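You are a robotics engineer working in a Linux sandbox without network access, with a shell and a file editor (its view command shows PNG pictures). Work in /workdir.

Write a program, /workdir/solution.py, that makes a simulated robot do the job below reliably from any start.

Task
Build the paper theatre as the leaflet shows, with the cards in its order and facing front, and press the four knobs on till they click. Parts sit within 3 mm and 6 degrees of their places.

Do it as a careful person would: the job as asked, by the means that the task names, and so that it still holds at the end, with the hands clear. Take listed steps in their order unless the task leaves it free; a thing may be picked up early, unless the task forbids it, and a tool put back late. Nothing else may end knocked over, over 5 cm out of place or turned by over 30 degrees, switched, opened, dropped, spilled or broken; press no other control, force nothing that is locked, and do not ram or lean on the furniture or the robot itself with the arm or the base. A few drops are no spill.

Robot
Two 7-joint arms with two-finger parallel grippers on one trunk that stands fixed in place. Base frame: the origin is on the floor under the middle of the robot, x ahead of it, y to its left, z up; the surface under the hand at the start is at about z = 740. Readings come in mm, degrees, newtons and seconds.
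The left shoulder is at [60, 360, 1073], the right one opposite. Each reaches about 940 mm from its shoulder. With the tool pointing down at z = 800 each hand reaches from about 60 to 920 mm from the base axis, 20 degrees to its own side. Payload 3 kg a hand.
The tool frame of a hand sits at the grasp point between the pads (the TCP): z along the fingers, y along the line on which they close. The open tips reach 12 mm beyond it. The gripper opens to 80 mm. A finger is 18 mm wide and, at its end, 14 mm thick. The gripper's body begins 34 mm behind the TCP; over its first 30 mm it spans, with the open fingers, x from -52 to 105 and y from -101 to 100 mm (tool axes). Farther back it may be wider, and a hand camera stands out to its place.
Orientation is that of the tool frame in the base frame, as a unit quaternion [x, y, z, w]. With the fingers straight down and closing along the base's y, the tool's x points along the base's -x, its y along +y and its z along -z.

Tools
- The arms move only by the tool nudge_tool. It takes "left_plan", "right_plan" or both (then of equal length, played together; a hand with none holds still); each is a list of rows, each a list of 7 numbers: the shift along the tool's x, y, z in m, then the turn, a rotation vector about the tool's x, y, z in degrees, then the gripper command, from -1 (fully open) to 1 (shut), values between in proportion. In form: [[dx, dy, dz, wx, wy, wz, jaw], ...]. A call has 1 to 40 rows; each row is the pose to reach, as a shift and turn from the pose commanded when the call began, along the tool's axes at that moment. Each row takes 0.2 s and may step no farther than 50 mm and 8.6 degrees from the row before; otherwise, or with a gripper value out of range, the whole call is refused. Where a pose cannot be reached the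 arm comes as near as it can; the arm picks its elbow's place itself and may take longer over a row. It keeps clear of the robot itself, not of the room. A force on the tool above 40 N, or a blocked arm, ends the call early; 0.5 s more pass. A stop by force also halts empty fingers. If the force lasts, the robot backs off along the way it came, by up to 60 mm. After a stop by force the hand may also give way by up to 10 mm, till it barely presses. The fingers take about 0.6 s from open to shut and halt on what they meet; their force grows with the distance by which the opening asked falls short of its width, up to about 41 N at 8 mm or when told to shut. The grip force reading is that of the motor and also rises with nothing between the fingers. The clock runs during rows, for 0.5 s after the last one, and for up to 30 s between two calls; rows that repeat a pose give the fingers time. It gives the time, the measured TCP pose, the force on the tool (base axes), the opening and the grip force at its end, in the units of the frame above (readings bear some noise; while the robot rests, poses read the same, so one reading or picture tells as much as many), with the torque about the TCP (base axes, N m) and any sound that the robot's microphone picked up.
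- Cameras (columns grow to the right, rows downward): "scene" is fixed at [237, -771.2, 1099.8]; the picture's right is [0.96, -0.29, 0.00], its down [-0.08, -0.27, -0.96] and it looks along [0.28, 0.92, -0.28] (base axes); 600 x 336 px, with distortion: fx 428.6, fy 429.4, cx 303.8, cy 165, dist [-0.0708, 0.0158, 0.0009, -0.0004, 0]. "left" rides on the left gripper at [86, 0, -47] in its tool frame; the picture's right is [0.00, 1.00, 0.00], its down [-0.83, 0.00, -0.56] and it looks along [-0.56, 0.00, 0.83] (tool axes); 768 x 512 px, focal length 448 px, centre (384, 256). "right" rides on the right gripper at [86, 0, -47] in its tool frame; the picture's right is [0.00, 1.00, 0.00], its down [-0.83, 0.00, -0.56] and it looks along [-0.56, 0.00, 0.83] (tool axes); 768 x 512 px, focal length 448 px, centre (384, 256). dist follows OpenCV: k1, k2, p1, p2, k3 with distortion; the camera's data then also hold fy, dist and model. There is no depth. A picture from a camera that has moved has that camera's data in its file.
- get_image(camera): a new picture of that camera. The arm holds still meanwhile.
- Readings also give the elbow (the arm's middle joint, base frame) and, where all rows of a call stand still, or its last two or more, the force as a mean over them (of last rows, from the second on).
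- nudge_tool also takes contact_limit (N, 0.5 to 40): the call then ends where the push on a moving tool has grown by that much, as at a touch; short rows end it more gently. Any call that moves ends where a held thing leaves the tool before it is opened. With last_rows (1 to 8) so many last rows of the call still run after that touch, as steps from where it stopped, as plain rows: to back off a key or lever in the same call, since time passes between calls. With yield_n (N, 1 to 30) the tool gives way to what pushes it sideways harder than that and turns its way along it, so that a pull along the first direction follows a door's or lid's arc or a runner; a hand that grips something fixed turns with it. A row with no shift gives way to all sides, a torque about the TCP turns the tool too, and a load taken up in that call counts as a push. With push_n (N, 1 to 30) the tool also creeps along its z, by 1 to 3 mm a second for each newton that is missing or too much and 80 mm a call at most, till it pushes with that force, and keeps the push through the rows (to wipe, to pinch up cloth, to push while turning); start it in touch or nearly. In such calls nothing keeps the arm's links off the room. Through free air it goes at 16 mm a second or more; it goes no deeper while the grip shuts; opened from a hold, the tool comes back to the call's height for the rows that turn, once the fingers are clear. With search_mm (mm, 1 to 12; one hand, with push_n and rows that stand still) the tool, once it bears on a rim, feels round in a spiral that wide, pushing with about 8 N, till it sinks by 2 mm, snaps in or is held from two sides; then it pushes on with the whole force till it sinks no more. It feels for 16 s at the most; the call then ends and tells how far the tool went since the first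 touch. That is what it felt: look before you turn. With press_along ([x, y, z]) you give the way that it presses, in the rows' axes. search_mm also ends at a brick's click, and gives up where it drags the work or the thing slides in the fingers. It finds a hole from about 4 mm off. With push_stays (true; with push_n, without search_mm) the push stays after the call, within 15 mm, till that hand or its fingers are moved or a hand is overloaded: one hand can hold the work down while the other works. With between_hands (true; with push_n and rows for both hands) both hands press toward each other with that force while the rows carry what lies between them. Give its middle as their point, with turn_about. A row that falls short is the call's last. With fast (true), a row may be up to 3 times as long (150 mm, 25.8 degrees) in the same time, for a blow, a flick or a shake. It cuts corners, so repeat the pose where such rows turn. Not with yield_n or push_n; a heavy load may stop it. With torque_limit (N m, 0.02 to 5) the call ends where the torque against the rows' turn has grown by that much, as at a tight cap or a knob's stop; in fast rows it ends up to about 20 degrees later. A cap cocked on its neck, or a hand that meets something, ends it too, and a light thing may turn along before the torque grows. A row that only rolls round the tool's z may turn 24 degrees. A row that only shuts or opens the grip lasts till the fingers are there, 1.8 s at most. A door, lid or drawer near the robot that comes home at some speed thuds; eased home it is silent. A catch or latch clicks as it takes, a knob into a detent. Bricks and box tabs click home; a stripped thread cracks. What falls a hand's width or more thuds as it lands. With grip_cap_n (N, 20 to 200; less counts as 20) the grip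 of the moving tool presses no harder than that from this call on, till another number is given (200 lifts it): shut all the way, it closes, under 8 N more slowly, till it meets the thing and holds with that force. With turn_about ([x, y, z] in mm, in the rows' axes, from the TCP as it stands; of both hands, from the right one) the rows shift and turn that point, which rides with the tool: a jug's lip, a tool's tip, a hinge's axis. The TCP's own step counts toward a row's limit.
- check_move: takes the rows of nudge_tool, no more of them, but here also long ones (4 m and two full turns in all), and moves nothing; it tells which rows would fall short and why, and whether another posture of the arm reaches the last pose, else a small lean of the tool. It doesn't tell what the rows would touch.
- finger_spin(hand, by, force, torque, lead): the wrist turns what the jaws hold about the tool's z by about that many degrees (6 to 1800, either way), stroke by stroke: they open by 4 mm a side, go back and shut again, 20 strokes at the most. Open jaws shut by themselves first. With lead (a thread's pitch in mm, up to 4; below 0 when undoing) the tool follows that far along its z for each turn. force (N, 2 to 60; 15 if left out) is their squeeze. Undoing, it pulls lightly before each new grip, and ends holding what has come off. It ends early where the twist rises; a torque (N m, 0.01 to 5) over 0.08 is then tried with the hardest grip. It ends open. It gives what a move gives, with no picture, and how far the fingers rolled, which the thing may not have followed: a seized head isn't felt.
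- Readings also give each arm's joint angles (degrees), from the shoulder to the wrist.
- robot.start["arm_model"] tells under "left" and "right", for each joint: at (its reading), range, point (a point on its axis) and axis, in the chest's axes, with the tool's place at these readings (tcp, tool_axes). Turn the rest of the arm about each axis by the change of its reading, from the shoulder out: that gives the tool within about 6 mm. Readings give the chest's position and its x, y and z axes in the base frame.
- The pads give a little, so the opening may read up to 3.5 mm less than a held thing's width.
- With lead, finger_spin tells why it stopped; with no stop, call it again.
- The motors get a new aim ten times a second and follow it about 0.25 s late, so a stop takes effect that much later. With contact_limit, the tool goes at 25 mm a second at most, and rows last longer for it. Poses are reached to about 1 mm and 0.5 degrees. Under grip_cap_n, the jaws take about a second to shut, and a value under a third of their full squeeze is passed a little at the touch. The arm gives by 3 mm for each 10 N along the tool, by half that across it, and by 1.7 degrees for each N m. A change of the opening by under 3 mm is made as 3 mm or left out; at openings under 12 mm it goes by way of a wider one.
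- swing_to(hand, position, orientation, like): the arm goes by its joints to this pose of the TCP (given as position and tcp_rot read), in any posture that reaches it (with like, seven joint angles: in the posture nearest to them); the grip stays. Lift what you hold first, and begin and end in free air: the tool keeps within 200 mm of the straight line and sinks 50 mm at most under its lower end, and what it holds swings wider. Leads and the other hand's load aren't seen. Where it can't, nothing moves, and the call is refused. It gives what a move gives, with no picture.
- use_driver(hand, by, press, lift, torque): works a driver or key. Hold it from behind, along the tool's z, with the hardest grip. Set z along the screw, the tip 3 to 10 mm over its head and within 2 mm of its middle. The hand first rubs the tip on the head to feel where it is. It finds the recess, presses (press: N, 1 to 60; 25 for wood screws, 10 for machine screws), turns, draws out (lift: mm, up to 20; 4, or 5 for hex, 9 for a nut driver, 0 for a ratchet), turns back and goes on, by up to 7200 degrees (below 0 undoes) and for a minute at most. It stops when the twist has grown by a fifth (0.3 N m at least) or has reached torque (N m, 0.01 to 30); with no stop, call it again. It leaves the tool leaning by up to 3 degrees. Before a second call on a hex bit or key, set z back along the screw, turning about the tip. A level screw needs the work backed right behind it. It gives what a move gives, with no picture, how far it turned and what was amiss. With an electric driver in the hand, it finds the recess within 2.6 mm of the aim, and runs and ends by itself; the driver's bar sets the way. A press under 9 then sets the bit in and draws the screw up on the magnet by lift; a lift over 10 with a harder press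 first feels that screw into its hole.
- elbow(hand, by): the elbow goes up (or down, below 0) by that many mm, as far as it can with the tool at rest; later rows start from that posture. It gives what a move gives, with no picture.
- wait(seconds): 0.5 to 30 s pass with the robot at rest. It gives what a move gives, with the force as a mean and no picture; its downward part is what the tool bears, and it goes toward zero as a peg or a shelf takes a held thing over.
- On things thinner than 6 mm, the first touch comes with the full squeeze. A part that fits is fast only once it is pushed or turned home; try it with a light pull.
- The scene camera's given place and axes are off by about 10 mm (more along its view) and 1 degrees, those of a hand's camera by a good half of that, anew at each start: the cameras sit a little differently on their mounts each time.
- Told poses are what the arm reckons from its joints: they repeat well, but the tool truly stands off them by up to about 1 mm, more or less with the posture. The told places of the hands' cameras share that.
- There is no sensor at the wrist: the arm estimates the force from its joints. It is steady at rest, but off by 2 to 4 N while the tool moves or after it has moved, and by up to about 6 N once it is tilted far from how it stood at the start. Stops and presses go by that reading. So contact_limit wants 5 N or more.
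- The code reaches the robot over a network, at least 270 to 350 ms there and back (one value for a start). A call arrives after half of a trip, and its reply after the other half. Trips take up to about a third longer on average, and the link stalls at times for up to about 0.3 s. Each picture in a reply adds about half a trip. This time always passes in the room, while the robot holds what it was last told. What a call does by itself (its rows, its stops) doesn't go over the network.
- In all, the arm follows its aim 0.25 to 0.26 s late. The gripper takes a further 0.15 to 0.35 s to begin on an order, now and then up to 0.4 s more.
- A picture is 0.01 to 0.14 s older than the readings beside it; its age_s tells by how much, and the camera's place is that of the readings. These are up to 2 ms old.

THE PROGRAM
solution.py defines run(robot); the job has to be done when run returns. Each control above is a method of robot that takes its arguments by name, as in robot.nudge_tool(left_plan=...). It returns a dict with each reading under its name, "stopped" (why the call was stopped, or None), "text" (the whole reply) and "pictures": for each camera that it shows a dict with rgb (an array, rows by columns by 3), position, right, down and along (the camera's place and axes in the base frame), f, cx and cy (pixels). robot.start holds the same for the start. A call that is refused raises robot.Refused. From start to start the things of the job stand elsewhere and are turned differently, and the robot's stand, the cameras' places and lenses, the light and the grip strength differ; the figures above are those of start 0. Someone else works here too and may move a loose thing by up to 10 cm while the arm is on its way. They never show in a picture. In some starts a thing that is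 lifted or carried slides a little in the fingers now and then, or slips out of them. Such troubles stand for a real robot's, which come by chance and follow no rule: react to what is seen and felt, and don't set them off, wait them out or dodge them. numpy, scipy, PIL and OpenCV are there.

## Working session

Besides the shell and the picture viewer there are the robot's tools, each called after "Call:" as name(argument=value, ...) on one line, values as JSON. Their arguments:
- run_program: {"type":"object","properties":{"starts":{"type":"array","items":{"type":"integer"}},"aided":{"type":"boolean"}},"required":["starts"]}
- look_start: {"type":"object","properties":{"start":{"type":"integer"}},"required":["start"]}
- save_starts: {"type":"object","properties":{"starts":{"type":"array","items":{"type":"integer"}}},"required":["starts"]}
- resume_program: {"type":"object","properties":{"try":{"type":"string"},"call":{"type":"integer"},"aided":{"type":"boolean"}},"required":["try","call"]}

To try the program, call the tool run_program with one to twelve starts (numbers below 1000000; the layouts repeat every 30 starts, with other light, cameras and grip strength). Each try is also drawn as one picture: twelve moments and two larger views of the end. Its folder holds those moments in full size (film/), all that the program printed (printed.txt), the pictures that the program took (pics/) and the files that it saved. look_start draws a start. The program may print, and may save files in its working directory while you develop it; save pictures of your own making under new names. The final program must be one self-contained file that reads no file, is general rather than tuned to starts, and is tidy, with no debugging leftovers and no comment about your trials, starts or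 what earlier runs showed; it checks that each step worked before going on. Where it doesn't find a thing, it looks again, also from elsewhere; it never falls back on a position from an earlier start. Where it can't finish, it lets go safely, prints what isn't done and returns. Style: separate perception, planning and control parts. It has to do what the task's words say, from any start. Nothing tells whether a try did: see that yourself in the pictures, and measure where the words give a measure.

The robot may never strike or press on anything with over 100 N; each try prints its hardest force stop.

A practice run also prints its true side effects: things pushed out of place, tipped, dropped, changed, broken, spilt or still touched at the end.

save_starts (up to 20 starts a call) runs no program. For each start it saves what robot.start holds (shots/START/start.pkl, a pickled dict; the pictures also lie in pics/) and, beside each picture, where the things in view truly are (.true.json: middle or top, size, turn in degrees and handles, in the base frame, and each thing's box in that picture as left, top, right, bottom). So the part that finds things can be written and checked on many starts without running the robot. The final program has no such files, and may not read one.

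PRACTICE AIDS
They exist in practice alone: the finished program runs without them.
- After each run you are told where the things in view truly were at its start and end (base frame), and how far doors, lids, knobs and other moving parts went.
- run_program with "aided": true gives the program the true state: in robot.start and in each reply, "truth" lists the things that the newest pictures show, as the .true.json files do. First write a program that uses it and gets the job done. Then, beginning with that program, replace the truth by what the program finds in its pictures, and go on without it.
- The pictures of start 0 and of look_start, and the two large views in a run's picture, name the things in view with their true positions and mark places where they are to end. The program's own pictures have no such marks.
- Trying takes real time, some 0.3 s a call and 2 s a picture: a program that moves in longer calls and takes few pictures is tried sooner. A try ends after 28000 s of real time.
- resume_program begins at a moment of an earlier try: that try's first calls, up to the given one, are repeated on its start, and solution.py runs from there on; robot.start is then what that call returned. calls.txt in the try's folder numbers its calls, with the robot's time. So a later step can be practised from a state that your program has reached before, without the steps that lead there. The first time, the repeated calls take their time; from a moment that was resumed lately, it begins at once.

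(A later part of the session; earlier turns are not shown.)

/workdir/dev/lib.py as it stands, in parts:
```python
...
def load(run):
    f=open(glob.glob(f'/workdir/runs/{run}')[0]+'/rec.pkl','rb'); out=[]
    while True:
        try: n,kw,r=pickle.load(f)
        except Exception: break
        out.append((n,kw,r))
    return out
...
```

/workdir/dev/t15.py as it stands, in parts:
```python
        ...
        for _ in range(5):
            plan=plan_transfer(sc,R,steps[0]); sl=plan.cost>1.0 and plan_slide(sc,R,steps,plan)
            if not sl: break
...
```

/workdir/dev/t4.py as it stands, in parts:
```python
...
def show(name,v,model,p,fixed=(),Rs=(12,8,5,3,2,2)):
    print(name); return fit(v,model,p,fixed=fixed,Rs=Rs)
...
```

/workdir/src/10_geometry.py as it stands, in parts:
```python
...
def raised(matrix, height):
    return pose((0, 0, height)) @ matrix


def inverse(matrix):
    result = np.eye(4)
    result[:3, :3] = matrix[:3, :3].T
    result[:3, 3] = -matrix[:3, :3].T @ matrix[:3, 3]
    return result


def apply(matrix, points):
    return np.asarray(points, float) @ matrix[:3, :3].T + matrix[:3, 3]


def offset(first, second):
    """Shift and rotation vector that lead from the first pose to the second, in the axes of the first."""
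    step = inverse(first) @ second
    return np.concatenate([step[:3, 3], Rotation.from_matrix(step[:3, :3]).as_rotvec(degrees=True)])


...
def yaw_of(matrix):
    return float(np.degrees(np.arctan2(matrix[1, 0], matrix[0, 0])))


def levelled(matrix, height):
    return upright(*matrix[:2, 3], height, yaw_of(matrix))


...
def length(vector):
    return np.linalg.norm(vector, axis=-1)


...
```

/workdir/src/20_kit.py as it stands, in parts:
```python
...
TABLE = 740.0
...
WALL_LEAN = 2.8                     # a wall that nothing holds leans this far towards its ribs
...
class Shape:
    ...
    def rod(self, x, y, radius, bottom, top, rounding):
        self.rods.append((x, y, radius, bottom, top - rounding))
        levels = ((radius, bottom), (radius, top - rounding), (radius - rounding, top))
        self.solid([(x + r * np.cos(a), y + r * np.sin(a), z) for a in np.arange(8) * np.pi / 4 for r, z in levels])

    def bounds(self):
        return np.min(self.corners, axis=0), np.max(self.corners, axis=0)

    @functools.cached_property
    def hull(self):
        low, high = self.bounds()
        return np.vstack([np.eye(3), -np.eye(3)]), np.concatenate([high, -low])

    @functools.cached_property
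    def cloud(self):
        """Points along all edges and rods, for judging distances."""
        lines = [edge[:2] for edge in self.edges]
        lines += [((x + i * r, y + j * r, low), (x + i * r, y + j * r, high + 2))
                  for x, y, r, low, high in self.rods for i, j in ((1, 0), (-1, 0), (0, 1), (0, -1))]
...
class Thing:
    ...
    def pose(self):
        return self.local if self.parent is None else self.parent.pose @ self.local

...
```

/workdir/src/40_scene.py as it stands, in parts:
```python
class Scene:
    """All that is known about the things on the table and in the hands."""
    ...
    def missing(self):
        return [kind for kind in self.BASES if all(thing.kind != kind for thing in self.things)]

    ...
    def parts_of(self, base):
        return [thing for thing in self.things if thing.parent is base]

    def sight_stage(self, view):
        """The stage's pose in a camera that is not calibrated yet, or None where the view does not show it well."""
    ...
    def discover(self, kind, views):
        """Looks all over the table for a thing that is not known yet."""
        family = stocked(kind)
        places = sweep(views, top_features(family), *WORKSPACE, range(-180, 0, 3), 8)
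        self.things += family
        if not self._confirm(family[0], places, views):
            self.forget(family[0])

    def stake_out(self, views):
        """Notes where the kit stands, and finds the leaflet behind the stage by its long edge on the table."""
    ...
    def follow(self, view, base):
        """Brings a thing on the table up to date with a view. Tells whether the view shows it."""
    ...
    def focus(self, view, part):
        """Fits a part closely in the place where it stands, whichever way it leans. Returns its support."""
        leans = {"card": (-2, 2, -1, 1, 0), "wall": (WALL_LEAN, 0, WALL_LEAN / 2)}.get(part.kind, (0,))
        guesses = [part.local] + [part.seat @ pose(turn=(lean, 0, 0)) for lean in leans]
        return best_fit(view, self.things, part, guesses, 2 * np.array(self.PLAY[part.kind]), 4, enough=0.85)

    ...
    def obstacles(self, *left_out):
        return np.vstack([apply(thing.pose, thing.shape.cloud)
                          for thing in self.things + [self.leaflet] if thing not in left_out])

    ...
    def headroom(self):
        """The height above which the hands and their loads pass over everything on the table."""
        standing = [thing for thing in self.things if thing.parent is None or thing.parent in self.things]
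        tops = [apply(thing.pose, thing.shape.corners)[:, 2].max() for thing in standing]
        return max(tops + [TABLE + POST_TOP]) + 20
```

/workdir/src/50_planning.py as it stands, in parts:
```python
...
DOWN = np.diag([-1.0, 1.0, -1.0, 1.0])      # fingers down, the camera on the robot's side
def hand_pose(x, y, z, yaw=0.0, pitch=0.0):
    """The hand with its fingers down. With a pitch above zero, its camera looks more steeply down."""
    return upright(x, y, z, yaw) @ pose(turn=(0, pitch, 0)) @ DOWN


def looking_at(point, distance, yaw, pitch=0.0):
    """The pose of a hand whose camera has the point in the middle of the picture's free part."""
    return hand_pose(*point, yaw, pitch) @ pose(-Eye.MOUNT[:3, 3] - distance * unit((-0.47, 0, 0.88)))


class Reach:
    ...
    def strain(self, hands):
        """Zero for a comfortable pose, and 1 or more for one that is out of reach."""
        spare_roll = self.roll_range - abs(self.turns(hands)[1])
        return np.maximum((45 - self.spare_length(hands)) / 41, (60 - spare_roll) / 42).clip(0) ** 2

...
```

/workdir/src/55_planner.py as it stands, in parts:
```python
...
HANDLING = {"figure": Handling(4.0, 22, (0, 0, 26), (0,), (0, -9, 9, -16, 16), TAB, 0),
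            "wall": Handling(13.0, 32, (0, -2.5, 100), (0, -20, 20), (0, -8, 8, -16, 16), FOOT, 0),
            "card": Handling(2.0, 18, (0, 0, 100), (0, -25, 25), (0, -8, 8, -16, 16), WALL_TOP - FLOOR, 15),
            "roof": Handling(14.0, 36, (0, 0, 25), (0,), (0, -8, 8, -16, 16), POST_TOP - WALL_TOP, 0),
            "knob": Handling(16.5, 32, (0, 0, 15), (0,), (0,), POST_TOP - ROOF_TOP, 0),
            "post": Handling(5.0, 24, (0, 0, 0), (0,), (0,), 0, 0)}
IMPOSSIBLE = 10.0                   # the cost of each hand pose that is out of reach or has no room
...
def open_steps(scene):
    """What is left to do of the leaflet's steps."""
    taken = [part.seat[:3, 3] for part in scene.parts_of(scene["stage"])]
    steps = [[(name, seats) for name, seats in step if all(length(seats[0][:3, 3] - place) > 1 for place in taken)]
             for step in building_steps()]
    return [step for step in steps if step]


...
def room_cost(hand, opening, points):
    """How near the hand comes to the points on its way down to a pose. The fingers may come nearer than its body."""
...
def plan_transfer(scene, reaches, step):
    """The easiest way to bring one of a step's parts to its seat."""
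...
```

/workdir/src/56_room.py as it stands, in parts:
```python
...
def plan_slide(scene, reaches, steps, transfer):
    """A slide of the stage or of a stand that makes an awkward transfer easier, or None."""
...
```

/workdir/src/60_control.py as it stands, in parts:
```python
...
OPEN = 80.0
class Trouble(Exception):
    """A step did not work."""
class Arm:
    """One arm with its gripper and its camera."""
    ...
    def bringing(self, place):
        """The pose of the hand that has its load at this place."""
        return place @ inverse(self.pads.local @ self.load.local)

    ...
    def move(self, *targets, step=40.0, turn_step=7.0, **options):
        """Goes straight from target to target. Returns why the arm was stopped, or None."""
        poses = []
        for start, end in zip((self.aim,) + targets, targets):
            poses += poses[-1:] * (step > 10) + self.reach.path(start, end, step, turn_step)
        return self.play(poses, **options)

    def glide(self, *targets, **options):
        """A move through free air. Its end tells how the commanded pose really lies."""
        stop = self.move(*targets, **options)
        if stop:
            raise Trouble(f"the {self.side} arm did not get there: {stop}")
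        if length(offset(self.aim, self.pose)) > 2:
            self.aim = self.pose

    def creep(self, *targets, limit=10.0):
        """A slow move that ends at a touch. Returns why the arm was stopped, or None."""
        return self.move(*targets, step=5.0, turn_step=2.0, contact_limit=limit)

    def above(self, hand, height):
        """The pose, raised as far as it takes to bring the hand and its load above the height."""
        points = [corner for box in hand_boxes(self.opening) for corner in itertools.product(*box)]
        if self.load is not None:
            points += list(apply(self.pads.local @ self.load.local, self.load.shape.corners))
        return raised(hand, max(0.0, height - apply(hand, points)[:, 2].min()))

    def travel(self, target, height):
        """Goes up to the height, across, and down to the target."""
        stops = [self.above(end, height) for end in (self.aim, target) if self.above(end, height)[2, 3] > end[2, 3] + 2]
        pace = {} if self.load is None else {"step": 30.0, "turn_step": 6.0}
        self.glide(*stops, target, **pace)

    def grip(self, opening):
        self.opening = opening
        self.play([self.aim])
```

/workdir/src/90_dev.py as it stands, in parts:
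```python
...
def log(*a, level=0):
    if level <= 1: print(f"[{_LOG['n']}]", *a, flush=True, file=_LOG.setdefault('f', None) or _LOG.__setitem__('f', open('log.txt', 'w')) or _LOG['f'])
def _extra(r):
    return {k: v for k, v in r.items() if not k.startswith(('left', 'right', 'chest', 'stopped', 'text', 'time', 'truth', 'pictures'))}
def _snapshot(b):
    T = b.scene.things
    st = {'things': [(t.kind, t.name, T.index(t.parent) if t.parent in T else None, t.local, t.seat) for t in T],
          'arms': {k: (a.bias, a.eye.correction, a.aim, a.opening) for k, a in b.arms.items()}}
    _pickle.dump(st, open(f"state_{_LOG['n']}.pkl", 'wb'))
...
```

```bash
cd /workdir; cat src/70_job.py src/90_dev.py; cat build.sh; cat dev/x_drag.py; cat dev/lib.py; cat dev/replay.py
```

```text
# ======================================================================================================================
# The job
# ======================================================================================================================

# Hand poses from which the left camera overlooks the table: x, y, z, yaw and pitch. The right one mirrors them.
OVERLOOKS = [(560, 30, 1130, 0, 15), (670, 220, 1120, 0, 15), (500, 220, 1130, 0, 20)]


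class Builder:
    def __init__(self, robot):
        self.robot = robot
        self.arms = {side: Arm(robot, side) for side in ("left", "right")}
        self.reaches = {side: arm.reach for side, arm in self.arms.items()}
        self.scene = Scene()

    def go(self, arm, target):
        """Takes an arm to a pose, once the other one is out of the way."""
        for other in self.arms.values():
            if other is not arm and length(offset(other.aim, other.rest)) > 20:
                other.travel(other.rest, self.scene.headroom())
        arm.travel(target, self.scene.headroom())

    def overlook(self, arm, spot):
        x, y, z, yaw, pitch = spot
        self.go(arm, hand_pose(x, arm.reach.sign * y, z, arm.reach.sign * yaw, pitch))
        return arm.look()

    def survey(self):
        views = []
        for arm in self.arms.values():
            views += self.calibrate(arm, [self.overlook(arm, spot) for spot in OVERLOOKS])
        for kind in self.scene.missing():
            self.scene.discover(kind, views)
        if self.scene.missing():
            raise Trouble("not found: " + ", ".join(self.scene.missing()))
        for name in ("card rack", "figure stand"):
            self.inspect(self.scene[name])

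    def calibrate(self, arm, views):
        sightings = [(view.told, self.scene.sight_stage(view)) for view in views]
        stage = self.scene["stage"]
        for yaw, pitch in ((-5, -10), (55, -5), (105, 0), (150, 15)):
            hand = looking_at(stage.pose[:3, 3] + (0, 0, 35), 320, -arm.reach.sign * yaw, pitch)
            if arm.reach.strain(hand) < 0.7:
                self.go(arm, hand)
                views.append(arm.look())
                sightings.append((views[-1].told, self.scene.sight_stage(views[-1])))
        sightings = [sighting for sighting in sightings if sighting[1] is not None]
        misfits = arm.eye.calibrate(sightings)
        log("calibrated", arm.side, offset(np.eye(4), arm.eye.correction), misfits)  # DEV
        stage.local = levelled(sightings[-1][0] @ arm.eye.correction @ sightings[-1][1], TABLE)
        return views

    def inspect(self, stand):
        distance = 400 if stand.kind == "card rack" else 260
        options = [(arm, looking_at(stand.pose[:3, 3] + (0, 0, 45), distance, yaw_of(stand.pose) + turn, -3))
                   for arm in self.arms.values() for turn in (90, -90, 60, -60, 120, -120)]
        options = [(arm, hand) for arm, hand in options if arm.reach.strain(hand) < 0.4 and hand[0, 3] > 300]
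        for arm, hand in sorted(options, key=lambda option: length(offset(option[0].aim, option[1])))[:4]:
            self.go(arm, hand)
            view = arm.look()
            if self.scene.follow(view, stand) and self.scene.name_parts(view, stand):
                return
        raise Trouble(f"cannot tell the parts on the {stand.name} apart")

    def watch(self, arm, base):
        """Looks at a thing on the table. Returns the view, or None where the thing is no longer at its known place."""
        before = base.pose
        view = arm.look()
        if self.scene.follow(view, base):
            return view if length(offset(before, base.pose)) < 8 else None
        raise Trouble(f"lost sight of the {base.name}")

    def pick(self, part, seats):
        way, scene = HANDLING[part.kind], self.scene
        base = part.parent or part
        for _ in range(5):
            plan = plan_transfer(scene, self.reaches, part, seats)
            if plan.side is None:
                raise Trouble(f"no arm can bring the {part.name} to its place")
            log("PICK", part.name, plan.side, round(plan.cost, 2), offset(DOWN, plan.grasp))  # DEV
            arm = self.arms[plan.side]
            arm.opening = OPEN
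            self.go(arm, arm.above(raised(part.pose @ plan.grasp, 70), scene.headroom()))
            view = self.watch(arm, base)
            if view is None:
                continue
            arm.opening = way.opening
            arm.glide(raised(part.pose @ plan.grasp, part.shape.bounds()[1][2] - way.point[2] + 25), step=20)
            view = self.watch(arm, base)
            if view is None:
                continue
            if base is not part:
                share = scene.focus(view, part)
                log("   focus", round(share, 2), offset(part.seat, part.local))  # DEV
            stop = arm.creep(part.pose @ plan.grasp)
            if stop:
                raise Trouble(f"touched something on the way to the {part.name}: {stop}")
            arm.grip(0)
            log("   gripped", arm.width, arm.reply[arm.side + "_grip_force"], arm.force, offset(part.pose @ plan.grasp, arm.pose))  # DEV
            if abs(arm.width - way.width) > 1.5:
                raise Trouble(f"the {part.name} is not in the fingers")
            miss = offset(arm.pose, part.pose @ plan.grasp) * (part.kind != "knob", 0, 1, 0, part.kind != "knob", 0)
            arm.load, arm.pads.local, arm.pads.seat = part, np.eye(4), np.eye(4)
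            part.parent, part.local = arm.pads, pose(miss[:3], miss[3:]) @ inverse(plan.grasp)
            arm.glide(raised(arm.aim, 20), step=5)
            return arm, plan.seat
        raise Trouble(f"the {part.name} keeps moving")

    def feel(self, arm, view):
        guesses = [arm.pads.seat @ pose(turn=(lean, 0, 0)) for lean in (0, -0.7, 0.7, -1.4, 1.4)]
        share = best_fit(view, self.scene.things, arm.pads, guesses, (0.7, 0.6, 0.7, 0.5, 0.3, 0.5), 6, enough=0.9)
        log("   in hand", round(share, 2), offset(arm.pads.seat, arm.pads.local), arm.width)  # DEV
        return share

    def carry(self, arm, seat):
        stage, way = self.scene["stage"], HANDLING[arm.load.kind]
        aside = pose((0, -4 * (arm.load.kind == "wall"), 0))
        for _ in range(5):
            self.go(arm, arm.above(arm.bringing(raised(stage.pose @ seat @ aside, way.entry + 40)), self.scene.headroom()))
            for height in (9, None):
                view = self.watch(arm, stage)
                if view is None:
                    break
                self.feel(arm, view)
                log("   at", offset(stage.pose @ seat, arm.load.pose))  # DEV
                if height is None:
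                    return view
                arm.glide(arm.bringing(stage.pose @ raised(seat @ aside, way.entry + 22)),
                          arm.bringing(stage.pose @ raised(seat, way.entry + height)), step=10)
        raise Trouble("the stage keeps moving")

    def lower(self, arm, place, *ways, limit=7):
        """Lowers the load through poses relative to its place, till it is there or touches. Returns its height."""
        arm.creep(*[arm.bringing(place @ way) for way in ways], limit=limit)
        log("   lowered", offset(place, arm.load.pose), arm.force, bool(arm.reply["stopped"]), _extra(arm.reply))  # DEV
        return offset(place, arm.load.pose)[2]

    def ground(self, arm, view, rim):
        """The load touches a rim of known height. That settles its distance from the camera, which pictures tell poorly."""
        corners = apply(arm.load.pose, arm.load.shape.corners)
        lowest = corners[corners[:, 2] < corners[:, 2].min() + 0.5]
        ray = min(lowest - view.pose[:3, 3], key=length)
        shift = ray / ray[2] * np.clip(rim - lowest[:, 2].min(), -2.5, 2.5)
        arm.pads.local = inverse(view.hand) @ pose(shift) @ arm.pads.pose
        log("   grounded", shift)  # DEV

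    def slot_in(self, arm, seat):
        stage, way = self.scene["stage"], HANDLING[arm.load.kind]
        slant, swing = (1.2, 1.2) if arm.load.kind == "wall" else (0.0, 0.9)
        slant = pose(turn=(0, slant * np.sign((stage.pose @ seat)[:3, 0] @ arm.aim[:3, 0]), 0))
        height = self.lower(arm, stage.pose @ seat, raised(slant, way.entry + 3.5), slant)
        for x in (0, 0, 1.2, -1.2):
            if height < 3.5:
                return True
            view = self.watch(arm, stage)
            self.feel(arm, view)
            self.ground(arm, view, apply(stage.pose @ seat, (0, 0, way.entry))[2])
            place = stage.pose @ seat @ pose((x, 0, 0))
            log("   at", offset(place, arm.load.pose))  # DEV
            height = offset(place, arm.load.pose)[2]
            rim = [place @ raised(slant, height + 0.7)]
            rim += [place @ pose((0, 0, height + 98.3), (angle, 0, 0)) @ raised(slant, -100) for angle in (0, -swing, swing, 0)]
            arm.move(*map(arm.bringing, rim), step=1.5, turn_step=0.25)
            log("   rubbed", offset(place, arm.load.pose), arm.force, bool(arm.reply["stopped"]))  # DEV
            height = self.lower(arm, place, slant)
        return height < 3.5

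    def slide_in(self, arm, seat):
        way, place = HANDLING["card"], self.scene["stage"].pose @ seat
        walls = [thing for thing in self.scene.parts_of(self.scene["stage"]) if thing.kind == "wall"]
        left, right = sorted(apply(inverse(place) @ wall.pose, (0, -4, 112))[0] for wall in walls)
        log("   walls", left, right)  # DEV
        ways = [((left + right) / 2, 3, 0)]
        if right - left < 128:
            ways = [(right - 64.3, 6, 2.5), (right - 64.3, -0.3, 2.5), (left + 64.6, -0.3, 2.5), (left + 64.3, -3, 0)]
        ways = [pose((x, 0, way.entry + z), (0, tilt, 0)) for x, z, tilt in ways + [(0, -8, 0)]]
        return self.lower(arm, place, *ways, raised(np.eye(4), way.release), limit=9) < way.release + 3

    def put_over(self, arm, seat):
        way, place = HANDLING[arm.load.kind], self.scene["stage"].pose @ seat
        height = self.lower(arm, place, raised(np.eye(4), way.entry + 3), np.eye(4), limit=8)
        if arm.load.kind == "knob" and height < way.entry - 3:
            height = self.lower(arm, place, raised(np.eye(4), -10), limit=24)
        return height < 3

    def insert(self, arm, seat, view):
        stage, part = self.scene["stage"], arm.load
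        way = HANDLING[part.kind]
        fitting = {"figure": self.slot_in, "wall": self.slot_in, "card": self.slide_in}.get(part.kind, self.put_over)
        if not fitting(arm, seat):
            arm.look()
            raise Trouble(f"the {part.name} did not go in")
        arm.grip(way.opening)
        arm.load, part.parent = None, stage
        part.local = part.seat = seat
        arm.glide(arm.above(raised(arm.aim, 70), self.scene.headroom()), step=20)
        view = arm.look()
        for thing in self.scene.parts_of(stage):
            if thing.kind == "wall":
                thing.local = thing.seat @ pose(turn=(WALL_LEAN * (part.kind == "wall"), 0, 0))
        self.scene.follow(view, stage)
        share = self.scene.focus(view, part)
        log("   VERIFY", part.name, round(share, 2), offset(seat, part.local))  # DEV

    def build(self):
        self.survey()
        stage = self.scene["stage"]
        for name, seats in building_steps():
            if any(length(thing.seat[:3, 3] - seats[0][:3, 3]) < 1 for thing in self.scene.parts_of(stage)):
                continue
            _snapshot(self)  # DEV
            part = next(thing for thing in self.scene.things if thing.name == name and thing.parent is not stage)
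            arm, seat = self.pick(part, seats)
            self.insert(arm, seat, self.carry(arm, seat))


def run(robot):
    builder = Builder(robot)
    try:
        builder.build()
    except Trouble as trouble:
        print("Not done:", trouble)


# ---- development only: records the robot's replies
import pickle as _pickle, time as _time
class _Rec:
    def __init__(s, robot):
        s._r = robot; s.start = robot.start; s.Refused = robot.Refused; s._f = open('rec.pkl', 'wb'); s._n = 0
        s._dump('start', {}, robot.start)
    def _dump(s, name, kw, r):
        r = dict(r); r['pictures'] = {k: {**p, 'rgb': cv2.imencode('.png', np.asarray(p['rgb'], np.uint8))[1]} for k, p in r.get('pictures', {}).items()}
        _pickle.dump((name, kw, r), s._f); s._f.flush()
    def __getattr__(s, name):
        def call(**kw):
            r = getattr(s._r, name)(**kw); s._n += 1; s._dump(name, kw, r); _LOG['n'] = s._n
            return r
        return call
_LOG = {'n': 0}
def log(*a, level=0):
    if level <= 1: print(f"[{_LOG['n']}]", *a, flush=True, file=_LOG.setdefault('f', None) or _LOG.__setitem__('f', open('log.txt', 'w')) or _LOG['f'])
def _extra(r):
    return {k: v for k, v in r.items() if not k.startswith(('left', 'right', 'chest', 'stopped', 'text', 'time', 'truth', 'pictures'))}
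def _snapshot(b):
    T = b.scene.things
    st = {'things': [(t.kind, t.name, T.index(t.parent) if t.parent in T else None, t.local, t.seat) for t in T],
          'arms': {k: (a.bias, a.eye.correction, a.aim, a.opening) for k, a in b.arms.items()}}
    _pickle.dump(st, open(f"state_{_LOG['n']}.pkl", 'wb'))
def _restore(b, st):
    proto = {t.kind: t for k in Scene.BASES for t in stocked(k)}
    T = b.scene.things = [Thing(k, figure_shape(FIGURE_PROFILES[n]) if k == 'figure' else proto[k].shape, l, None, n) for k, n, p, l, s in st['things']]
    for t, (k, n, p, l, s) in zip(T, st['things']): t.parent = None if p is None else T[p]; t.seat = s
    for k, a in b.arms.items(): a.bias, a.eye.correction, a.aim, a.opening = st['arms'][k]; a.bias = np.zeros(3) if isinstance(a.bias, list) else a.bias
_run = run
def run(robot):
    np.set_printoptions(precision=2, suppress=True, linewidth=200)
    t = _time.time()
    _run(_Rec(robot))
    print('real', round(_time.time() - t), 'cpu', round(_time.process_time()))
#!/bin/bash
# ./build.sh | ./build.sh final | ./build.sh resume RUN CALL
cd /workdir
if [ "$1" = final ]; then cat src/[1-8]*.py | grep -v '# DEV$' > solution.py; else cat src/[1-9]*.py > solution.py; fi
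if [ "$1" = resume ]; then python3 -c "
print('Builder.survey = lambda b: _restore(b, _pickle.loads(%r))' % open('runs/$2/state_$3.pkl','rb').read())" >> solution.py; fi
[ -n "$EXTRA" ] && cat $EXTRA >> solution.py
python3 -m py_compile solution.py


def _drag(b, base, grasp, change, side, opening=24):
    arm, scene = b.arms[side], b.scene
    arm.opening = OPEN
    b.go(arm, arm.above(raised(base.pose @ grasp, 70), scene.headroom()))
    b.watch(arm, base)
    arm.opening = opening
    arm.glide(raised(base.pose @ grasp, 45), step=20)
    b.watch(arm, base)
    print('down', arm.creep(base.pose @ grasp))
    arm.grip(0)
    start = base.pose
    print('width', arm.width, arm.force, arm.reply[side + '_grip_force'])
    held = inverse(start) @ arm.aim
    for k in range(3):
        stop = arm.move(*[start @ between(np.eye(4), change, (k + s) / 3) @ held for s in (.25, .5, .75, 1)], step=5, turn_step=2)
        print('  moved', stop, arm.force, arm.reply[side + '_ft_torque'], arm.width, offset(arm.aim, arm.pose), _extra(arm.reply))
    arm.grip(opening)
    arm.glide(arm.above(raised(arm.aim, 120), scene.headroom()), step=20)
    base.local = start @ change
    b.watch(arm, base)
    print('wanted', offset(np.eye(4), change), 'got', offset(start, base.pose))


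def _build(b):
    b.survey()
    stage = b.scene['stage']
    def best(base, points):
        return min(((r.strain(base.pose @ g) + abs(r.split(base.pose @ g)[2]) / 1000, s, g) for s, r in b.reaches.items() for g in points), key=lambda o: o[0])
    def post(i, yaws):
        return best(stage, [upright(*POSTS[i], 118, y) @ DOWN for y in yaws])
    if stage.pose[0, 3] < 700:
        _, s, g = post(2, (0, 45, 90)); _drag(b, stage, g, upright(0, 0, 0, 20), s)
        _, s, g = post(0, (0, -45, -90)); _drag(b, stage, g, upright(0, 0, 0, 25), s)
    else:
        rack = b.scene['card rack']
        _, s, g = best(rack, [b.scene['curtain'].local @ upright(0, 0, 100, y) @ DOWN for y in (0, 180)]); _drag(b, rack, g, upright(-30, -60, 0, -5), s, 18)
        _, s, g = post(2, (0, 45, 90)); _drag(b, stage, g, upright(-20, -75, 0, 0), s)
    for arm in b.arms.values(): arm.travel(arm.rest, 900)
Builder.build = _build
import glob,json,pickle,sys,time,os
os.environ.setdefault('OPENBLAS_NUM_THREADS','1')
for _f in sorted(glob.glob('/workdir/src/[1-8]*.py')): exec(compile(open(_f).read(),_f,'exec'))
from scipy.spatial.transform import Rotation as Rot
def reading(d,h):
    M=np.eye(4); M[:3,:3]=Rot.from_quat(d[h+'_tcp_rot']).as_matrix(); M[:3,3]=d[h+'_position']; return M
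def truth(s):
    th={}
    for c in ['scene','left','right']:
        for t in json.load(open(f'/workdir/shots/{s%30}/pics/000_{c}.true.json'))['things']: th[(t['name'],tuple(t['centre']))]=t
    L=list(th.values()); g=lambda n:[t for t in L if t['name']==n]
    P=lambda t,z=740:upright(t['centre'][0],t['centre'][1],z,t['yaw'])
    o={'stage':P(g('theatre stage')[0]),'roof':P(g('theatre roof')[0])}
    o['card rack']=P(g('mountain card')[0])@pose((0,-42,0))
    w=g('side wall'); c=(np.array(w[0]['centre'])+w[1]['centre'])/2; o['wall stand']=upright(c[0],c[1],740,w[0]['yaw'])
    o['figure stand']=P(g('tree figure')[0])@pose((-55,0,0))
    o['knob strip']=P(g('roof knob')[0])@pose((67.5,0,0))
    return o
def overlay(view,things,world,sc=2,rot=True):
    im=cv2.resize(np.clip(view.rgb,0,255).astype(np.uint8)[:,:,::-1],None,fx=sc,fy=sc,interpolation=cv2.INTER_CUBIC)
    for t in things:
        tr=Trace(view,t,world).search(2.5)
        ok=((np.abs(tr.places)<1)&(tr.strengths>0.1)).any(1)
        for q,o in zip(tr.pixels,ok): cv2.circle(im,tuple(np.round((q+.5)*sc-.5).astype(int)),1,(255,0,0) if o else (0,0,255),-1)
    return cv2.rotate(im,cv2.ROTATE_180) if rot else im
np.set_printoptions(precision=2,suppress=True,linewidth=200)
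def load(run):
    f=open(glob.glob(f'/workdir/runs/{run}')[0]+'/rec.pkl','rb'); out=[]
    while True:
        try: n,kw,r=pickle.load(f)
        except Exception: break
        out.append((n,kw,r))
    return out
def decode(p):
    return {**p,'rgb':cv2.imdecode(p['rgb'],1)}
def views_of(run):
    rec=load(run); eyes={'left':Eye(),'right':Eye()}; last=rec[0][2]; out=[]
    for i,(n,kw,r) in enumerate(rec):
        if 'left_position' in r: last=r
        if n=='get_image':
            h=kw['camera']; v=View(decode(r['pictures'][h]),eyes[h],last[h+'_width']); v.side=h; v.n=i; v.truth=r.get('truth'); out.append(v)
    return out
def montage(ims,cols,out='/tmp/m.png',sc=1):
    ims=[cv2.resize(i,None,fx=sc,fy=sc,interpolation=cv2.INTER_AREA) for i in ims]
    h=max(i.shape[0] for i in ims);w=max(i.shape[1] for i in ims); rows=(len(ims)+cols-1)//cols
    M=np.zeros((rows*h,cols*w,3),np.uint8)
    for k,i in enumerate(ims): M[k//cols*h:k//cols*h+i.shape[0],k%cols*w:k%cols*w+i.shape[1]]=i
    cv2.imwrite(out,M)
LEVEL=[int(os.environ.get('LV',0))]
_LOG={'n':0}
def log(*a,level=0):
    if level<=LEVEL[0]: print(f"[{_LOG['n']}]",*a)
def cal_views(run):
    V=views_of(run); import re
    for l in open(glob.glob(f'/workdir/runs/{run}')[0]+'/log.txt'):
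        m=re.search(r'calibrated (\w+) \[(.*?)\]',l)
        if m:
            c=np.array(m[2].split(),float)
            for v in V:
                if v.side==m[1]: v.eye.correction=pose(c[:3],c[3:])
    return {v.n:v for v in V}
def rect(v,P,xs,ys,sc,grid=10):
    X=np.arange(xs[0],xs[1],1/sc); Y=np.arange(ys[1],ys[0],-1/sc)
    g=np.stack(np.broadcast_arrays(X[None],Y[:,None],0.0),-1)
    im=v.sample(v.project(apply(P,g)),cv2.INTER_CUBIC).clip(0,255).astype(np.uint8)[:,:,::-1].copy()
    for x in range(int(np.ceil(xs[0]/grid))*grid,int(xs[1]),grid):
        for y in range(int(np.ceil(ys[0]/grid))*grid,int(ys[1]),grid): cv2.circle(im,(round((x-xs[0])*sc),round((ys[1]-y)*sc)),1,(255,0,0),-1)
    return im
def on_plane(v,px,z):
    p=np.array([767,511])-np.array(px,float); r=np.column_stack([(p-v.centre)/v.focal,np.ones(len(p))])@v.pose[:3,:3].T
    return v.pose[:3,3]+r*((z-v.pose[2,3])/r[:,2:])
from lib import *
import lib
# replay.py run : feeds the recorded replies to the current program
class Fake:
    class Refused(Exception): pass
    def __init__(s,run): s.rec=load(run); s.start=s.rec[0][2]; s.n=0
    def __getattr__(s,name):
        def call(**kw):
            if s.n+1>=len(s.rec): raise SystemExit
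            if name=='get_image':
                while s.rec[s.n+1][0]!=name: s.n+=1
            if s.rec[s.n+1][0]==name: s.n+=1
            m=s.n
            while s.rec[m][0]!=name: m-=1
            lib._LOG['n']=s.n; r=s.rec[m][2]
            return {**r,'pictures':{k:decode(p) for k,p in r['pictures'].items()}}
        return call
lib._extra=lambda r:''; lib._snapshot=lambda b:0
run=sys.argv[1]; robot=Fake(run)
if len(sys.argv)>2:
    src=open('/workdir/src/90_dev.py').read(); exec(src[src.index('def _restore'):src.index('_run = run')],lib.__dict__)
    robot.n=m=int(sys.argv[2]); st=pickle.load(open(f'/workdir/runs/{run}/state_{robot.n}.pkl','rb'))
    while 'left_position' not in robot.rec[m][2]: m-=1
    robot.start={**robot.start,**robot.rec[m][2]}
    Builder.survey=lambda b:lib._restore(b,st)
lib.run(robot)
```

```bash
cd /workdir; python3 - <<'E'
import re,glob
s=open('src/20_kit.py').read()
s=s.replace("    def bounds(self):\n","    @functools.cached_property\n    def bounds(self):\n")
open('src/20_kit.py','w').write(s)
for f in glob.glob('src/*.py'):
    s=open(f).read(); t=s.replace('.bounds()','.bounds')
    if t!=s: open(f,'w').write(t); print(f)
E
sed -i 's/plan.cost>1.0/plan.cost>float(os.environ.get("TH",2.2))/' dev/t15.py
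(timeout 280 python3 -u dev/t15.py $(seq 0 14) > /tmp/a.txt 2>&1 & timeout 280 python3 -u dev/t15.py $(seq 15 29) > /tmp/b.txt 2>&1; wait); cat /tmp/a.txt /tmp/b.txt
```

```text
src/30_perception.py
src/20_kit.py
src/70_job.py
 0 r0 r15 <stage post 23mm 12> r13 r1 <stage wall 39mm 26> r1 l1 r1 l1 r0 l1 l2 l2 l0 r0 r0 r0 l0 12s
 1 l1 <stage post 44mm 18> r12 <stage post 27mm 19> l19 r1 r4 l2 l1 l1 l1 l1 l1 l1 l0 l0 l0 l1 r6 14s
 2 r0 r11 l17 r5 <stage wall 100mm -14> r2 <card  card 43mm 0> l8 l6 l3 l0 l0 l0 l0 r0 l0 r0 r0 l13 4s
 3 r14 r16 <stage post 13mm -6> l0 r2 r2 l9 l11 l10 l12 l10 l9 l10 r0 l0 l0 l0 r0 2s
 4 l0 r11 <stage post 16mm 5> l13 r1 r1 l0 l0 l0 l0 l0 l0 l0 r0 l0 l0 r0 r0 5s
 5 r0 <stage post 39mm -19> l13 l13 r1 r2 l3 l3 l3 l3 l3 l3 l3 r0 l0 l0 l0 l0 8s
 6 l6 l11 l13 r7 r8 <card  card 43mm 0> l4 l4 l3 l1 l0 l0 l0 l6 l0 l0 r0 <stage roof 43mm -26> r0 4s
 7 l4 l13 <stage post 34mm 9> l12 r1 r6 l3 l3 l3 l4 l4 l4 l5 l0 l0 l0 l3 l7 7s
 8 l19 <stage post 24mm -12> r0 <stage post 27mm -9> r12 r1 r1 l0 l0 l0 l0 l0 l0 l0 r0 l0 r0 r0 r0 13s
 9 l6 r11 l14 r1 r2 l0 l0 l0 r0 l0 l0 l0 r0 l0 l0 l0 r0 0s
10 r3 r12 l13 r1 r1 l0 l0 l0 l0 l0 l0 l0 l0 r0 l0 r0 l0 0s
11 r0 l20 <stage post 55mm -27> r13 r1 r1 l1 l1 l1 l1 l2 l6 l11 r0 r0 r0 r0 r1 3s
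12 r0 r11 <stage post 12mm 6> l13 r2 r6 l0 l0 l0 r0 l0 l0 l0 r0 r0 l0 l0 l0 6s
13 r0 r11 r13 r1 r1 <stage wall 43mm 26> r5 r4 r4 r4 r4 r4 r4 r0 l0 l0 r0 r0 3s
14 r0 r13 r14 r1 r2 l0 l0 l0 l0 l0 l0 l0 r0 l0 l0 l0 l0 0s
15 l6 r12 r14 r1 r1 l11 l9 l8 l9 l8 l8 l9 r0 l0 l0 r0 r0 0s
16 r0 r11 <stage post 22mm -0> l13 r1 <stage post 19mm 11> r2 l0 r0 l0 r0 l0 l0 r0 l0 l0 l0 l0 l0 10s
17 <stage post 94mm -12> r2 <stage post 120mm -17> l14 <stage post 105mm -22> r20 r1 r4 l3 l0 l0 l0 l0 l0 l0 r0 l0 r0 r6 <stage roof 119mm 4> r8 11s
18 l7 r11 <stage post 38mm -7> r16 r1 r5 l0 l0 l0 r0 l0 l0 l0 r0 l0 l0 l0 r10 7s
19 r0 r11 <stage post 68mm 24> l13 r1 r1 l8 r0 r5 r0 r1 l1 r0 r0 l0 r0 r0 r1 7s
20 r3 r14 <stage post 25mm 11> r12 r1 r1 <stage post 45mm 15> l7 r0 l2 r0 l1 l1 r0 r0 r0 r0 r0 r2 13s
21 r0 r11 r13 r1 r1 <stage wall 43mm 26> r3 r3 r3 r3 r3 r3 r3 r0 l0 l0 l0 r0 2s
22 l0 l13 <stage post 29mm 10> l13 r1 r1 l0 l0 l0 l0 l0 l0 l0 r0 r0 r0 l0 r0 8s
23 <figur figure 22mm -26> l1 l13 l12 r1 r14 l9 l11 l9 l12 l10 l9 l10 l0 l0 l0 l0 l2 8s
24 r0 l11 l20 r1 r2 l7 r0 r0 r0 r0 l0 r0 r0 r0 r0 r0 r0 0s
25 r0 l11 l13 r1 <stage post 36mm 8> r1 l3 l0 l0 r0 l0 l0 l0 r0 l0 l0 r0 r0 3s
26 r0 r11 r13 r1 <stage post 42mm -3> r2 l1 l1 l1 l1 l1 l1 l1 r0 l0 l0 l0 l0 3s
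27 r1 <stage post 22mm -1> r11 <stage post 30mm 18> l13 r1 r19 l0 l0 l0 r0 l0 l0 l0 r0 l0 l0 l0 l1 13s
28 l0 l11 <stage post 46mm 18> l16 r1 r1 l11 r0 l8 r0 l4 l3 l1 r0 r0 r0 r0 r1 2s
29 r0 r11 l13 r1 r1 l0 l0 l0 l0 l0 l0 l0 l0 l0 l0 r0 <stage roof 22mm -26> r0 0s
```

```bash
cd /workdir; rm src/70_job.py; cat > src/65_site.py <<'E'
# Hand poses from which the left camera overlooks the table: x, y, z, yaw and pitch. The right one mirrors them.
OVERLOOKS = [(560, 30, 1130, 0, 15), (670, 220, 1120, 0, 15), (500, 220, 1130, 0, 20)]
MORE_OVERLOOKS = [(700, 60, 1100, -20, 15), (640, 380, 1120, 0, 20), (430, 330, 1110, 0, 25), (430, 60, 1110, -20, 25)]


class Site:
    """The two arms at the table. Moves them about, and keeps the scene up to date with what their cameras show."""

    def __init__(self, robot):
        self.arms = {side: Arm(robot, side) for side in ("left", "right")}
        self.reaches = {side: arm.reach for side, arm in self.arms.items()}
        self.scene = Scene()

    def park(self, but=None):
        for arm in self.arms.values():
            if arm is not but and length(offset(arm.aim, arm.rest)) > 20:
                arm.travel(arm.rest, self.scene.headroom())

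    def go(self, arm, target):
        """Takes an arm to a pose, once the other one is out of the way."""
        self.park(but=arm)
        arm.travel(target, self.scene.headroom())

    def look_from(self, arm, hand):
        self.go(arm, arm.above(hand, self.scene.headroom()))
        return arm.look()

    def overlook(self, arm, spots):
        sign = arm.reach.sign
        return [self.look_from(arm, hand_pose(x, sign * y, z, sign * yaw, pitch)) for x, y, z, yaw, pitch in spots]

    def survey(self):
        """Calibrates the cameras, and finds and names all things of the kit."""
        scene, views = self.scene, []
        for arm in self.arms.values():
            views += self.calibrate(arm)
        for arm in (None, *reversed(self.arms.values())):
            fresh = self.overlook(arm, OVERLOOKS + MORE_OVERLOOKS) if arm and scene.missing() else views
            for kind in scene.missing():
                scene.discover(kind, fresh)
        if scene.missing():
            raise Trouble("not found: " + ", ".join(scene.missing()))
        scene.stake_out(views)
        for name in ("card rack", "figure stand"):
            self.inspect(scene[name], self.arms.values(), scene.name_parts)

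    def calibrate(self, arm):
        """Calibrates an arm's camera by looking at the stage from several sides. Returns the views."""
        scene, views, sightings = self.scene, [], []
        for spots, turn in ((OVERLOOKS, 0), (MORE_OVERLOOKS, -20), (OVERLOOKS, 15)):
            views = self.overlook(arm, spots)
            sightings += [(view.told, scene.sight_stage(view)) for view in views]
            for yaw, pitch in ((-5, -10), (55, -5), (105, 0), (150, 15)) if "stage" not in scene.missing() else ():
                hand = looking_at(scene["stage"].pose[:3, 3] + (0, 0, 35), 320, -arm.reach.sign * (yaw + turn), pitch)
                if arm.reach.strain(hand) < 0.7:
                    views.append(self.look_from(arm, hand))
                    sightings.append((views[-1].told, scene.sight_stage(views[-1])))
            place = arm.eye.calibrate([sighting for sighting in sightings if sighting[1] is not None])
            if place is not None:
                scene["stage"].local = place
                return views
        raise Trouble(f"the {arm.side} camera does not show the stage well enough")

    def inspect(self, base, arms, check=None):
        """Looks at a thing from one side after another, till a view shows it and passes the check."""
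        distance = 260 if check and base.kind == "figure stand" else 400
        for attempt in range(5):
            options = [(arm, looking_at(base.pose[:3, 3] + (0, 0, 45), distance, yaw_of(base.pose) + turn, pitch))
                       for turn, pitch in [(90, -3), (60, -3), (120, -3)] + [(30, 15), (150, 15)] * (check is None)
                       for arm in arms for turn in (turn, -turn)]
            options = [(arm, hand) for arm, hand in options if arm.reach.strain(hand) < 0.4 and hand[0, 3] > 300
                       and room_cost(hand, OPEN, self.scene.obstacles(*self.scene.things)) == 0]
            if attempt == 0:
                origins = {arm: arm.aim for arm in arms}
            options.sort(key=lambda option: length(offset(origins[option[0]], option[1])))
            for arm, hand in options[attempt:attempt + 1]:
                view = self.look_from(arm, hand)
                if self.scene.follow(view, base) and (check is None or check(view, base)):
                    return
        raise Trouble(f"cannot make out the {base.name}")

    def watch(self, arm, base):
        """Looks at a thing on the table. Returns the view, or None where something was not at its known place."""
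        view = arm.look()
        steady = True
        for thing in [base] + self.scene.strays(view, base):
            before = thing.pose
            found = self.scene.follow(view, thing)
            if not found:
                self.inspect(thing, [arm])
            steady = steady and found and length(offset(before, thing.pose)) < 8
            log("   MOVED", thing.name, found, offset(before, thing.pose), level=3 * steady)  # DEV
        return view if steady else None


E
cat > src/68_fitting.py <<'E'
class Fitting:
    """Brings the part in a hand home: to its seat on the stage, or back to the one on its stand."""

    NUDGES = ((0, 0), (0, 0), (0, 0.8), (0, -0.8), (0.8, 0), (-0.8, 0))     # where to aim in one try after another

    def __init__(self, site, arm, base, seat):
        self.site, self.scene, self.arm, self.base, self.seat = site, site.scene, arm, base, seat
        self.part, self.way = arm.load, HANDLING[arm.load.kind]
        self.nudge = np.eye(4)
        self.enter = {"card": self.slide_in, "roof": self.put_over, "knob": self.press_on}.get(self.part.kind, self.slot_in)
        if base.kind != "stage":
            self.way = self.way._replace(entry=max(0, base.shape.bounds[1][2] - seat[2, 3]), release=0)
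            self.enter = self.put_over if self.part.kind == "knob" else self.slot_in

    @property
    def place(self):
        return self.base.pose @ self.seat @ self.nudge

    @property
    def height(self):
        return offset(self.place, self.part.pose)[2]

    def run(self):
        for x, y in self.NUDGES:
            self.nudge = pose((x, y, 0))
            self.line_up()
            if self.enter():
                return self.let_go()
            log("   FAILED", self.part.name, self.arm.look() and "")  # DEV
            self.arm.glide(raised(self.arm.aim, max(5, self.way.entry + 10 - self.height)), step=8)
        raise Trouble(f"the {self.part.name} does not go in")

    def look(self):
        """Finds the seat and the part anew. Returns the view, or None where either was not where it was thought."""
        view = self.site.watch(self.arm, self.base)
        if view is None:
            return None
        before = self.arm.pads.local
        if not self.scene.find_in_hand(view, self.arm.pads):
            raise Trouble(f"cannot make out the {self.part.name} in the fingers")
        log("   at", offset(self.place, self.part.pose))  # DEV
        return view if length(offset(before, self.arm.pads.local)) < 5 else None

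    def line_up(self):
        """Ends with the part closely above the way into its seat."""
        arm, entry = self.arm, self.way.entry
        aside = pose((0, -4 * (self.part.kind == "wall"), 0))       # a wall passes the posts on its way down
        for _ in range(6):
            hand = arm.bringing(raised(self.place, self.way.release))
            if arm.reach.strain(hand) > 1.15 or crowding(hand, self.way.opening, self.scene.obstacles(self.part)) > 1.6:
                raise Trouble(f"the hand cannot get to the place of the {self.part.name} with this grasp")
            self.site.go(arm, arm.above(arm.bringing(raised(self.place @ aside, entry + 40)), self.scene.headroom()))
            if self.look():
                arm.glide(arm.bringing(raised(self.place @ aside, entry + 22)), arm.bringing(raised(self.place, entry + 9)),
                          step=10)
                if self.look():
                    return
        raise Trouble(f"the {self.base.name} does not stay in its place")

    def lower(self, *ways, limit=7):
        """Lowers the part through poses relative to its place, till it is there or touches. Returns its height."""
        self.arm.creep(*[self.arm.bringing(self.place @ way) for way in ways], limit=limit)
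        log("   lowered", offset(self.place, self.part.pose), self.arm.force, bool(self.arm.reply["stopped"]), _extra(self.arm.reply))  # DEV
        return self.height

    def ground(self, view):
        """The part touches a rim of known height. That settles its distance from the camera, which pictures tell poorly."""
        corners = apply(self.part.pose, self.part.shape.corners)
        lowest = corners[corners[:, 2] < corners[:, 2].min() + 0.5]
        ray = min(lowest - view.pose[:3, 3], key=length)
        shift = ray / ray[2] * np.clip(self.place[2, 3] + self.way.entry - lowest[:, 2].min(), -2.5, 2.5)
        self.arm.pads.local = inverse(view.hand) @ pose(shift) @ self.arm.pads.pose
        log("   grounded", shift)  # DEV

    def slot_in(self):
        """A flat part goes into a slot. If it lands on the rim, it is lined up anew and rubbed across the slot."""
        slant, swing = (0.0, 0.9) if self.part.kind == "figure" else (1.2, 1.2)
        slant = pose(turn=(0, slant * np.sign(self.place[:3, 0] @ self.arm.aim[:3, 0]), 0))
        self.lower(raised(slant, self.way.entry + 3.5), slant)
        for x in (0, 0, 1.2, -1.2):
            view = self.height >= 3.5 and self.look()
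            if not view:
                break
            self.ground(view)
            rim = [pose((x, 0, self.height + 0.7)) @ slant]
            rim += [pose((x, 0, self.height + 98.3), (angle, 0, 0)) @ raised(slant, -100) for angle in (0, -swing, swing, 0)]
            self.arm.move(*[self.arm.bringing(self.place @ way) for way in rim], step=1.5, turn_step=0.25)
            log("   rubbed", offset(self.place, self.part.pose), self.arm.force, bool(self.arm.reply["stopped"]))  # DEV
            self.lower(pose((x, 0, 0)) @ slant)
        return self.height < 3.5

    def slide_in(self):
        """A card goes down its grooves. Where the walls lean together, it enters corner first and spreads them."""
        walls = [thing for thing in self.scene.parts_of(self.base) if thing.kind == "wall"]
        left, right = sorted(apply(inverse(self.base.pose @ self.seat) @ wall.pose, (0, -4, 112))[0] for wall in walls)
        log("   walls", round(left, 1), round(right, 1))  # DEV
        ways = [((left + right) / 2, 3, 0)]
        if right - left < 128:
            ways = [(right - 64.3, 6, 2.5), (right - 64.3, -0.3, 2.5), (left + 64.6, -0.3, 2.5), (left + 64.3, -3, 0)]
        ways = [pose((x, 0, self.way.entry + z), (0, tilt, 0)) for x, z, tilt in ways + [(0, -8, 0)]]
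        return self.lower(*ways, pose((0, 0, self.way.release)), limit=9) < self.way.release + 3

    def put_over(self):
        return self.lower(pose((0, 0, self.way.entry + 3)), pose(), limit=8) < 3

    def press_on(self):
        """A knob goes over its post and is pressed till it clicks."""
        clicks = self.arm.clicks
        self.put_over()
        for limit in (24, 34):
            if self.height < self.way.entry - 3 and (self.arm.clicks == clicks or limit == 24):
                self.lower(pose((0, 0, -0.42 * limit)), limit=limit)
        return self.arm.clicks > clicks

    def let_go(self):
        arm, part = self.arm, self.part
        arm.load, part.parent = None, self.base
        part.local = part.seat = self.seat
        arm.withdraw(self.way.opening, self.scene.headroom())


E
cat > src/70_job.py <<'E'
# ======================================================================================================================
# The job
# ======================================================================================================================

AWKWARD = 2.2                       # from this cost of a transfer on, it is worth sliding something into a better place


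class Builder:
    """Works through the leaflet's steps."""

    def __init__(self, robot):
        self.site = Site(robot)
        self.scene = self.site.scene

    def seize(self, arm, part, grasp):
        """Closes the fingers on a part where it stands. Returns False where things turn out to stand elsewhere."""
        way, base = HANDLING[part.kind], part.parent or part
        arm.opening = OPEN
        self.site.go(arm, arm.above(raised(part.pose @ grasp, 70), self.scene.headroom()))
        if not self.site.watch(arm, base):
            return False
        arm.opening = way.opening
        arm.glide(raised(part.pose @ grasp, part.shape.bounds[1][2] - way.point[2] + 25), step=20)
        view = self.site.watch(arm, base)
        if not view:
            return False
        if part in self.scene.parts_of(base):
            share = self.scene.focus(view, part)
            log("   focus", round(share, 2), offset(part.seat, part.local))  # DEV
        if arm.creep(part.pose @ grasp):
            raise Trouble(f"the hand touched something on its way to the {part.name}")
        arm.grip(0)
        log("   gripped", arm.width, arm.reply[arm.side + "_grip_force"], arm.force, offset(part.pose @ grasp, arm.pose))  # DEV
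        if abs(arm.width - way.width) > 1.5:
            arm.grip(way.opening)
            raise Trouble(f"the {part.name} is not in the fingers")
        return True

    def lift(self, arm, part, grasp):
        flat = part.kind != "knob"      # the fingers centre a part, and leave it free only between their faces
        miss = offset(arm.pose, part.pose @ grasp) * (flat, 0, 1, 0, flat, 0)
        arm.load, arm.pads.local, arm.pads.seat = part, pose(), pose()
        part.parent, part.local = arm.pads, pose(miss[:3], miss[3:]) @ inverse(grasp)
        arm.glide(raised(arm.aim, 20), step=5)

    def drag(self, slide):
        """Slides the stage or a stand over the table."""
        arm, base = self.site.arms[slide.side], slide.part.parent
        log("SLIDE", base.name, slide.part.name, slide.side, round(slide.cost, 2), offset(slide.way[0], slide.way[-1]))  # DEV
        if self.seize(arm, slide.part, slide.grasp):
            hold, start = inverse(base.pose) @ arm.aim, base.pose @ inverse(slide.way[0])
            arm.creep(*[start @ place @ hold for place in slide.way[1:]], limit=15)
            log("   dragged", arm.force, bool(arm.reply["stopped"]))  # DEV
            base.local = levelled(arm.aim @ inverse(hold), TABLE)
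            arm.withdraw(HANDLING[slide.part.kind].opening, self.scene.headroom())
            self.site.watch(arm, base)
            log("   off by", offset(start @ slide.way[-1], base.pose))  # DEV

    def transfer(self, plan):
        arm, part, stage = self.site.arms[plan.side], plan.part, self.scene["stage"]
        log("PICK", part.name, plan.side, round(plan.cost, 2), offset(DOWN, plan.grasp))  # DEV
        if self.seize(arm, part, plan.grasp):
            stand, place = part.parent, part.seat if part.parent else part.pose
            try:
                self.lift(arm, part, plan.grasp)
                Fitting(self.site, arm, stage, plan.seat).run()
            except Trouble as trouble:
                log("TROUBLE in transfer:", trouble)  # DEV
                self.put_back(arm, stand, place)
                raise trouble
            self.verify(arm, part)

    def put_back(self, arm, stand, place):
        part = arm.load
        if not arm.holding:
            raise Dropped(f"the {part.name} fell")
        if stand is not None:
            return Fitting(self.site, arm, stand, place).run()
        self.site.go(arm, arm.bringing(raised(place, 30)))
        arm.creep(arm.bringing(raised(place, -3)))
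        arm.load, part.parent, part.local = None, None, place
        arm.withdraw(HANDLING[part.kind].opening, self.scene.headroom())

    def verify(self, arm, part):
        stage = self.scene["stage"]
        for wall in self.scene.parts_of(stage):
            if wall.kind == "wall":
                wall.local = wall.seat @ pose(turn=(WALL_LEAN * (part.kind == "wall"), 0, 0))
        view = arm.look()
        self.scene.follow(view, stage)
        share = self.scene.focus(view, part)
        log("   VERIFY", part.name, round(share, 2), offset(part.seat, part.local))  # DEV

    def advance(self, steps):
        """Does the next thing: brings a part to its seat, or makes room for that."""
        plan = plan_transfer(self.scene, self.site.reaches, steps[0])
        slide = plan.cost > AWKWARD and plan_slide(self.scene, self.site.reaches, steps, plan)
        if slide:
            self.drag(slide)
        elif plan.cost < IMPOSSIBLE:
            self.transfer(plan)
        else:
            raise Trouble(f"no arm can bring the {plan.part.name} to its place")

    def build(self):
        self.site.survey()
        setbacks = 0
        for _ in range(60):
            steps = open_steps(self.scene)
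            if not steps:
                return
            _snapshot(self)  # DEV
            try:
                self.advance(steps)
            except Trouble as trouble:
                log("TROUBLE", trouble)  # DEV
                setbacks += 1
                if setbacks > 3 or isinstance(trouble, Dropped):
                    raise


def run(robot):
    builder = Builder(robot)
    try:
        builder.build()
        print("The theatre is built.")
    except Trouble as trouble:
        print("Not done:", trouble)
        _aftermath(builder)  # DEV
    builder.site.park()


E
```

```text
(no output)
```

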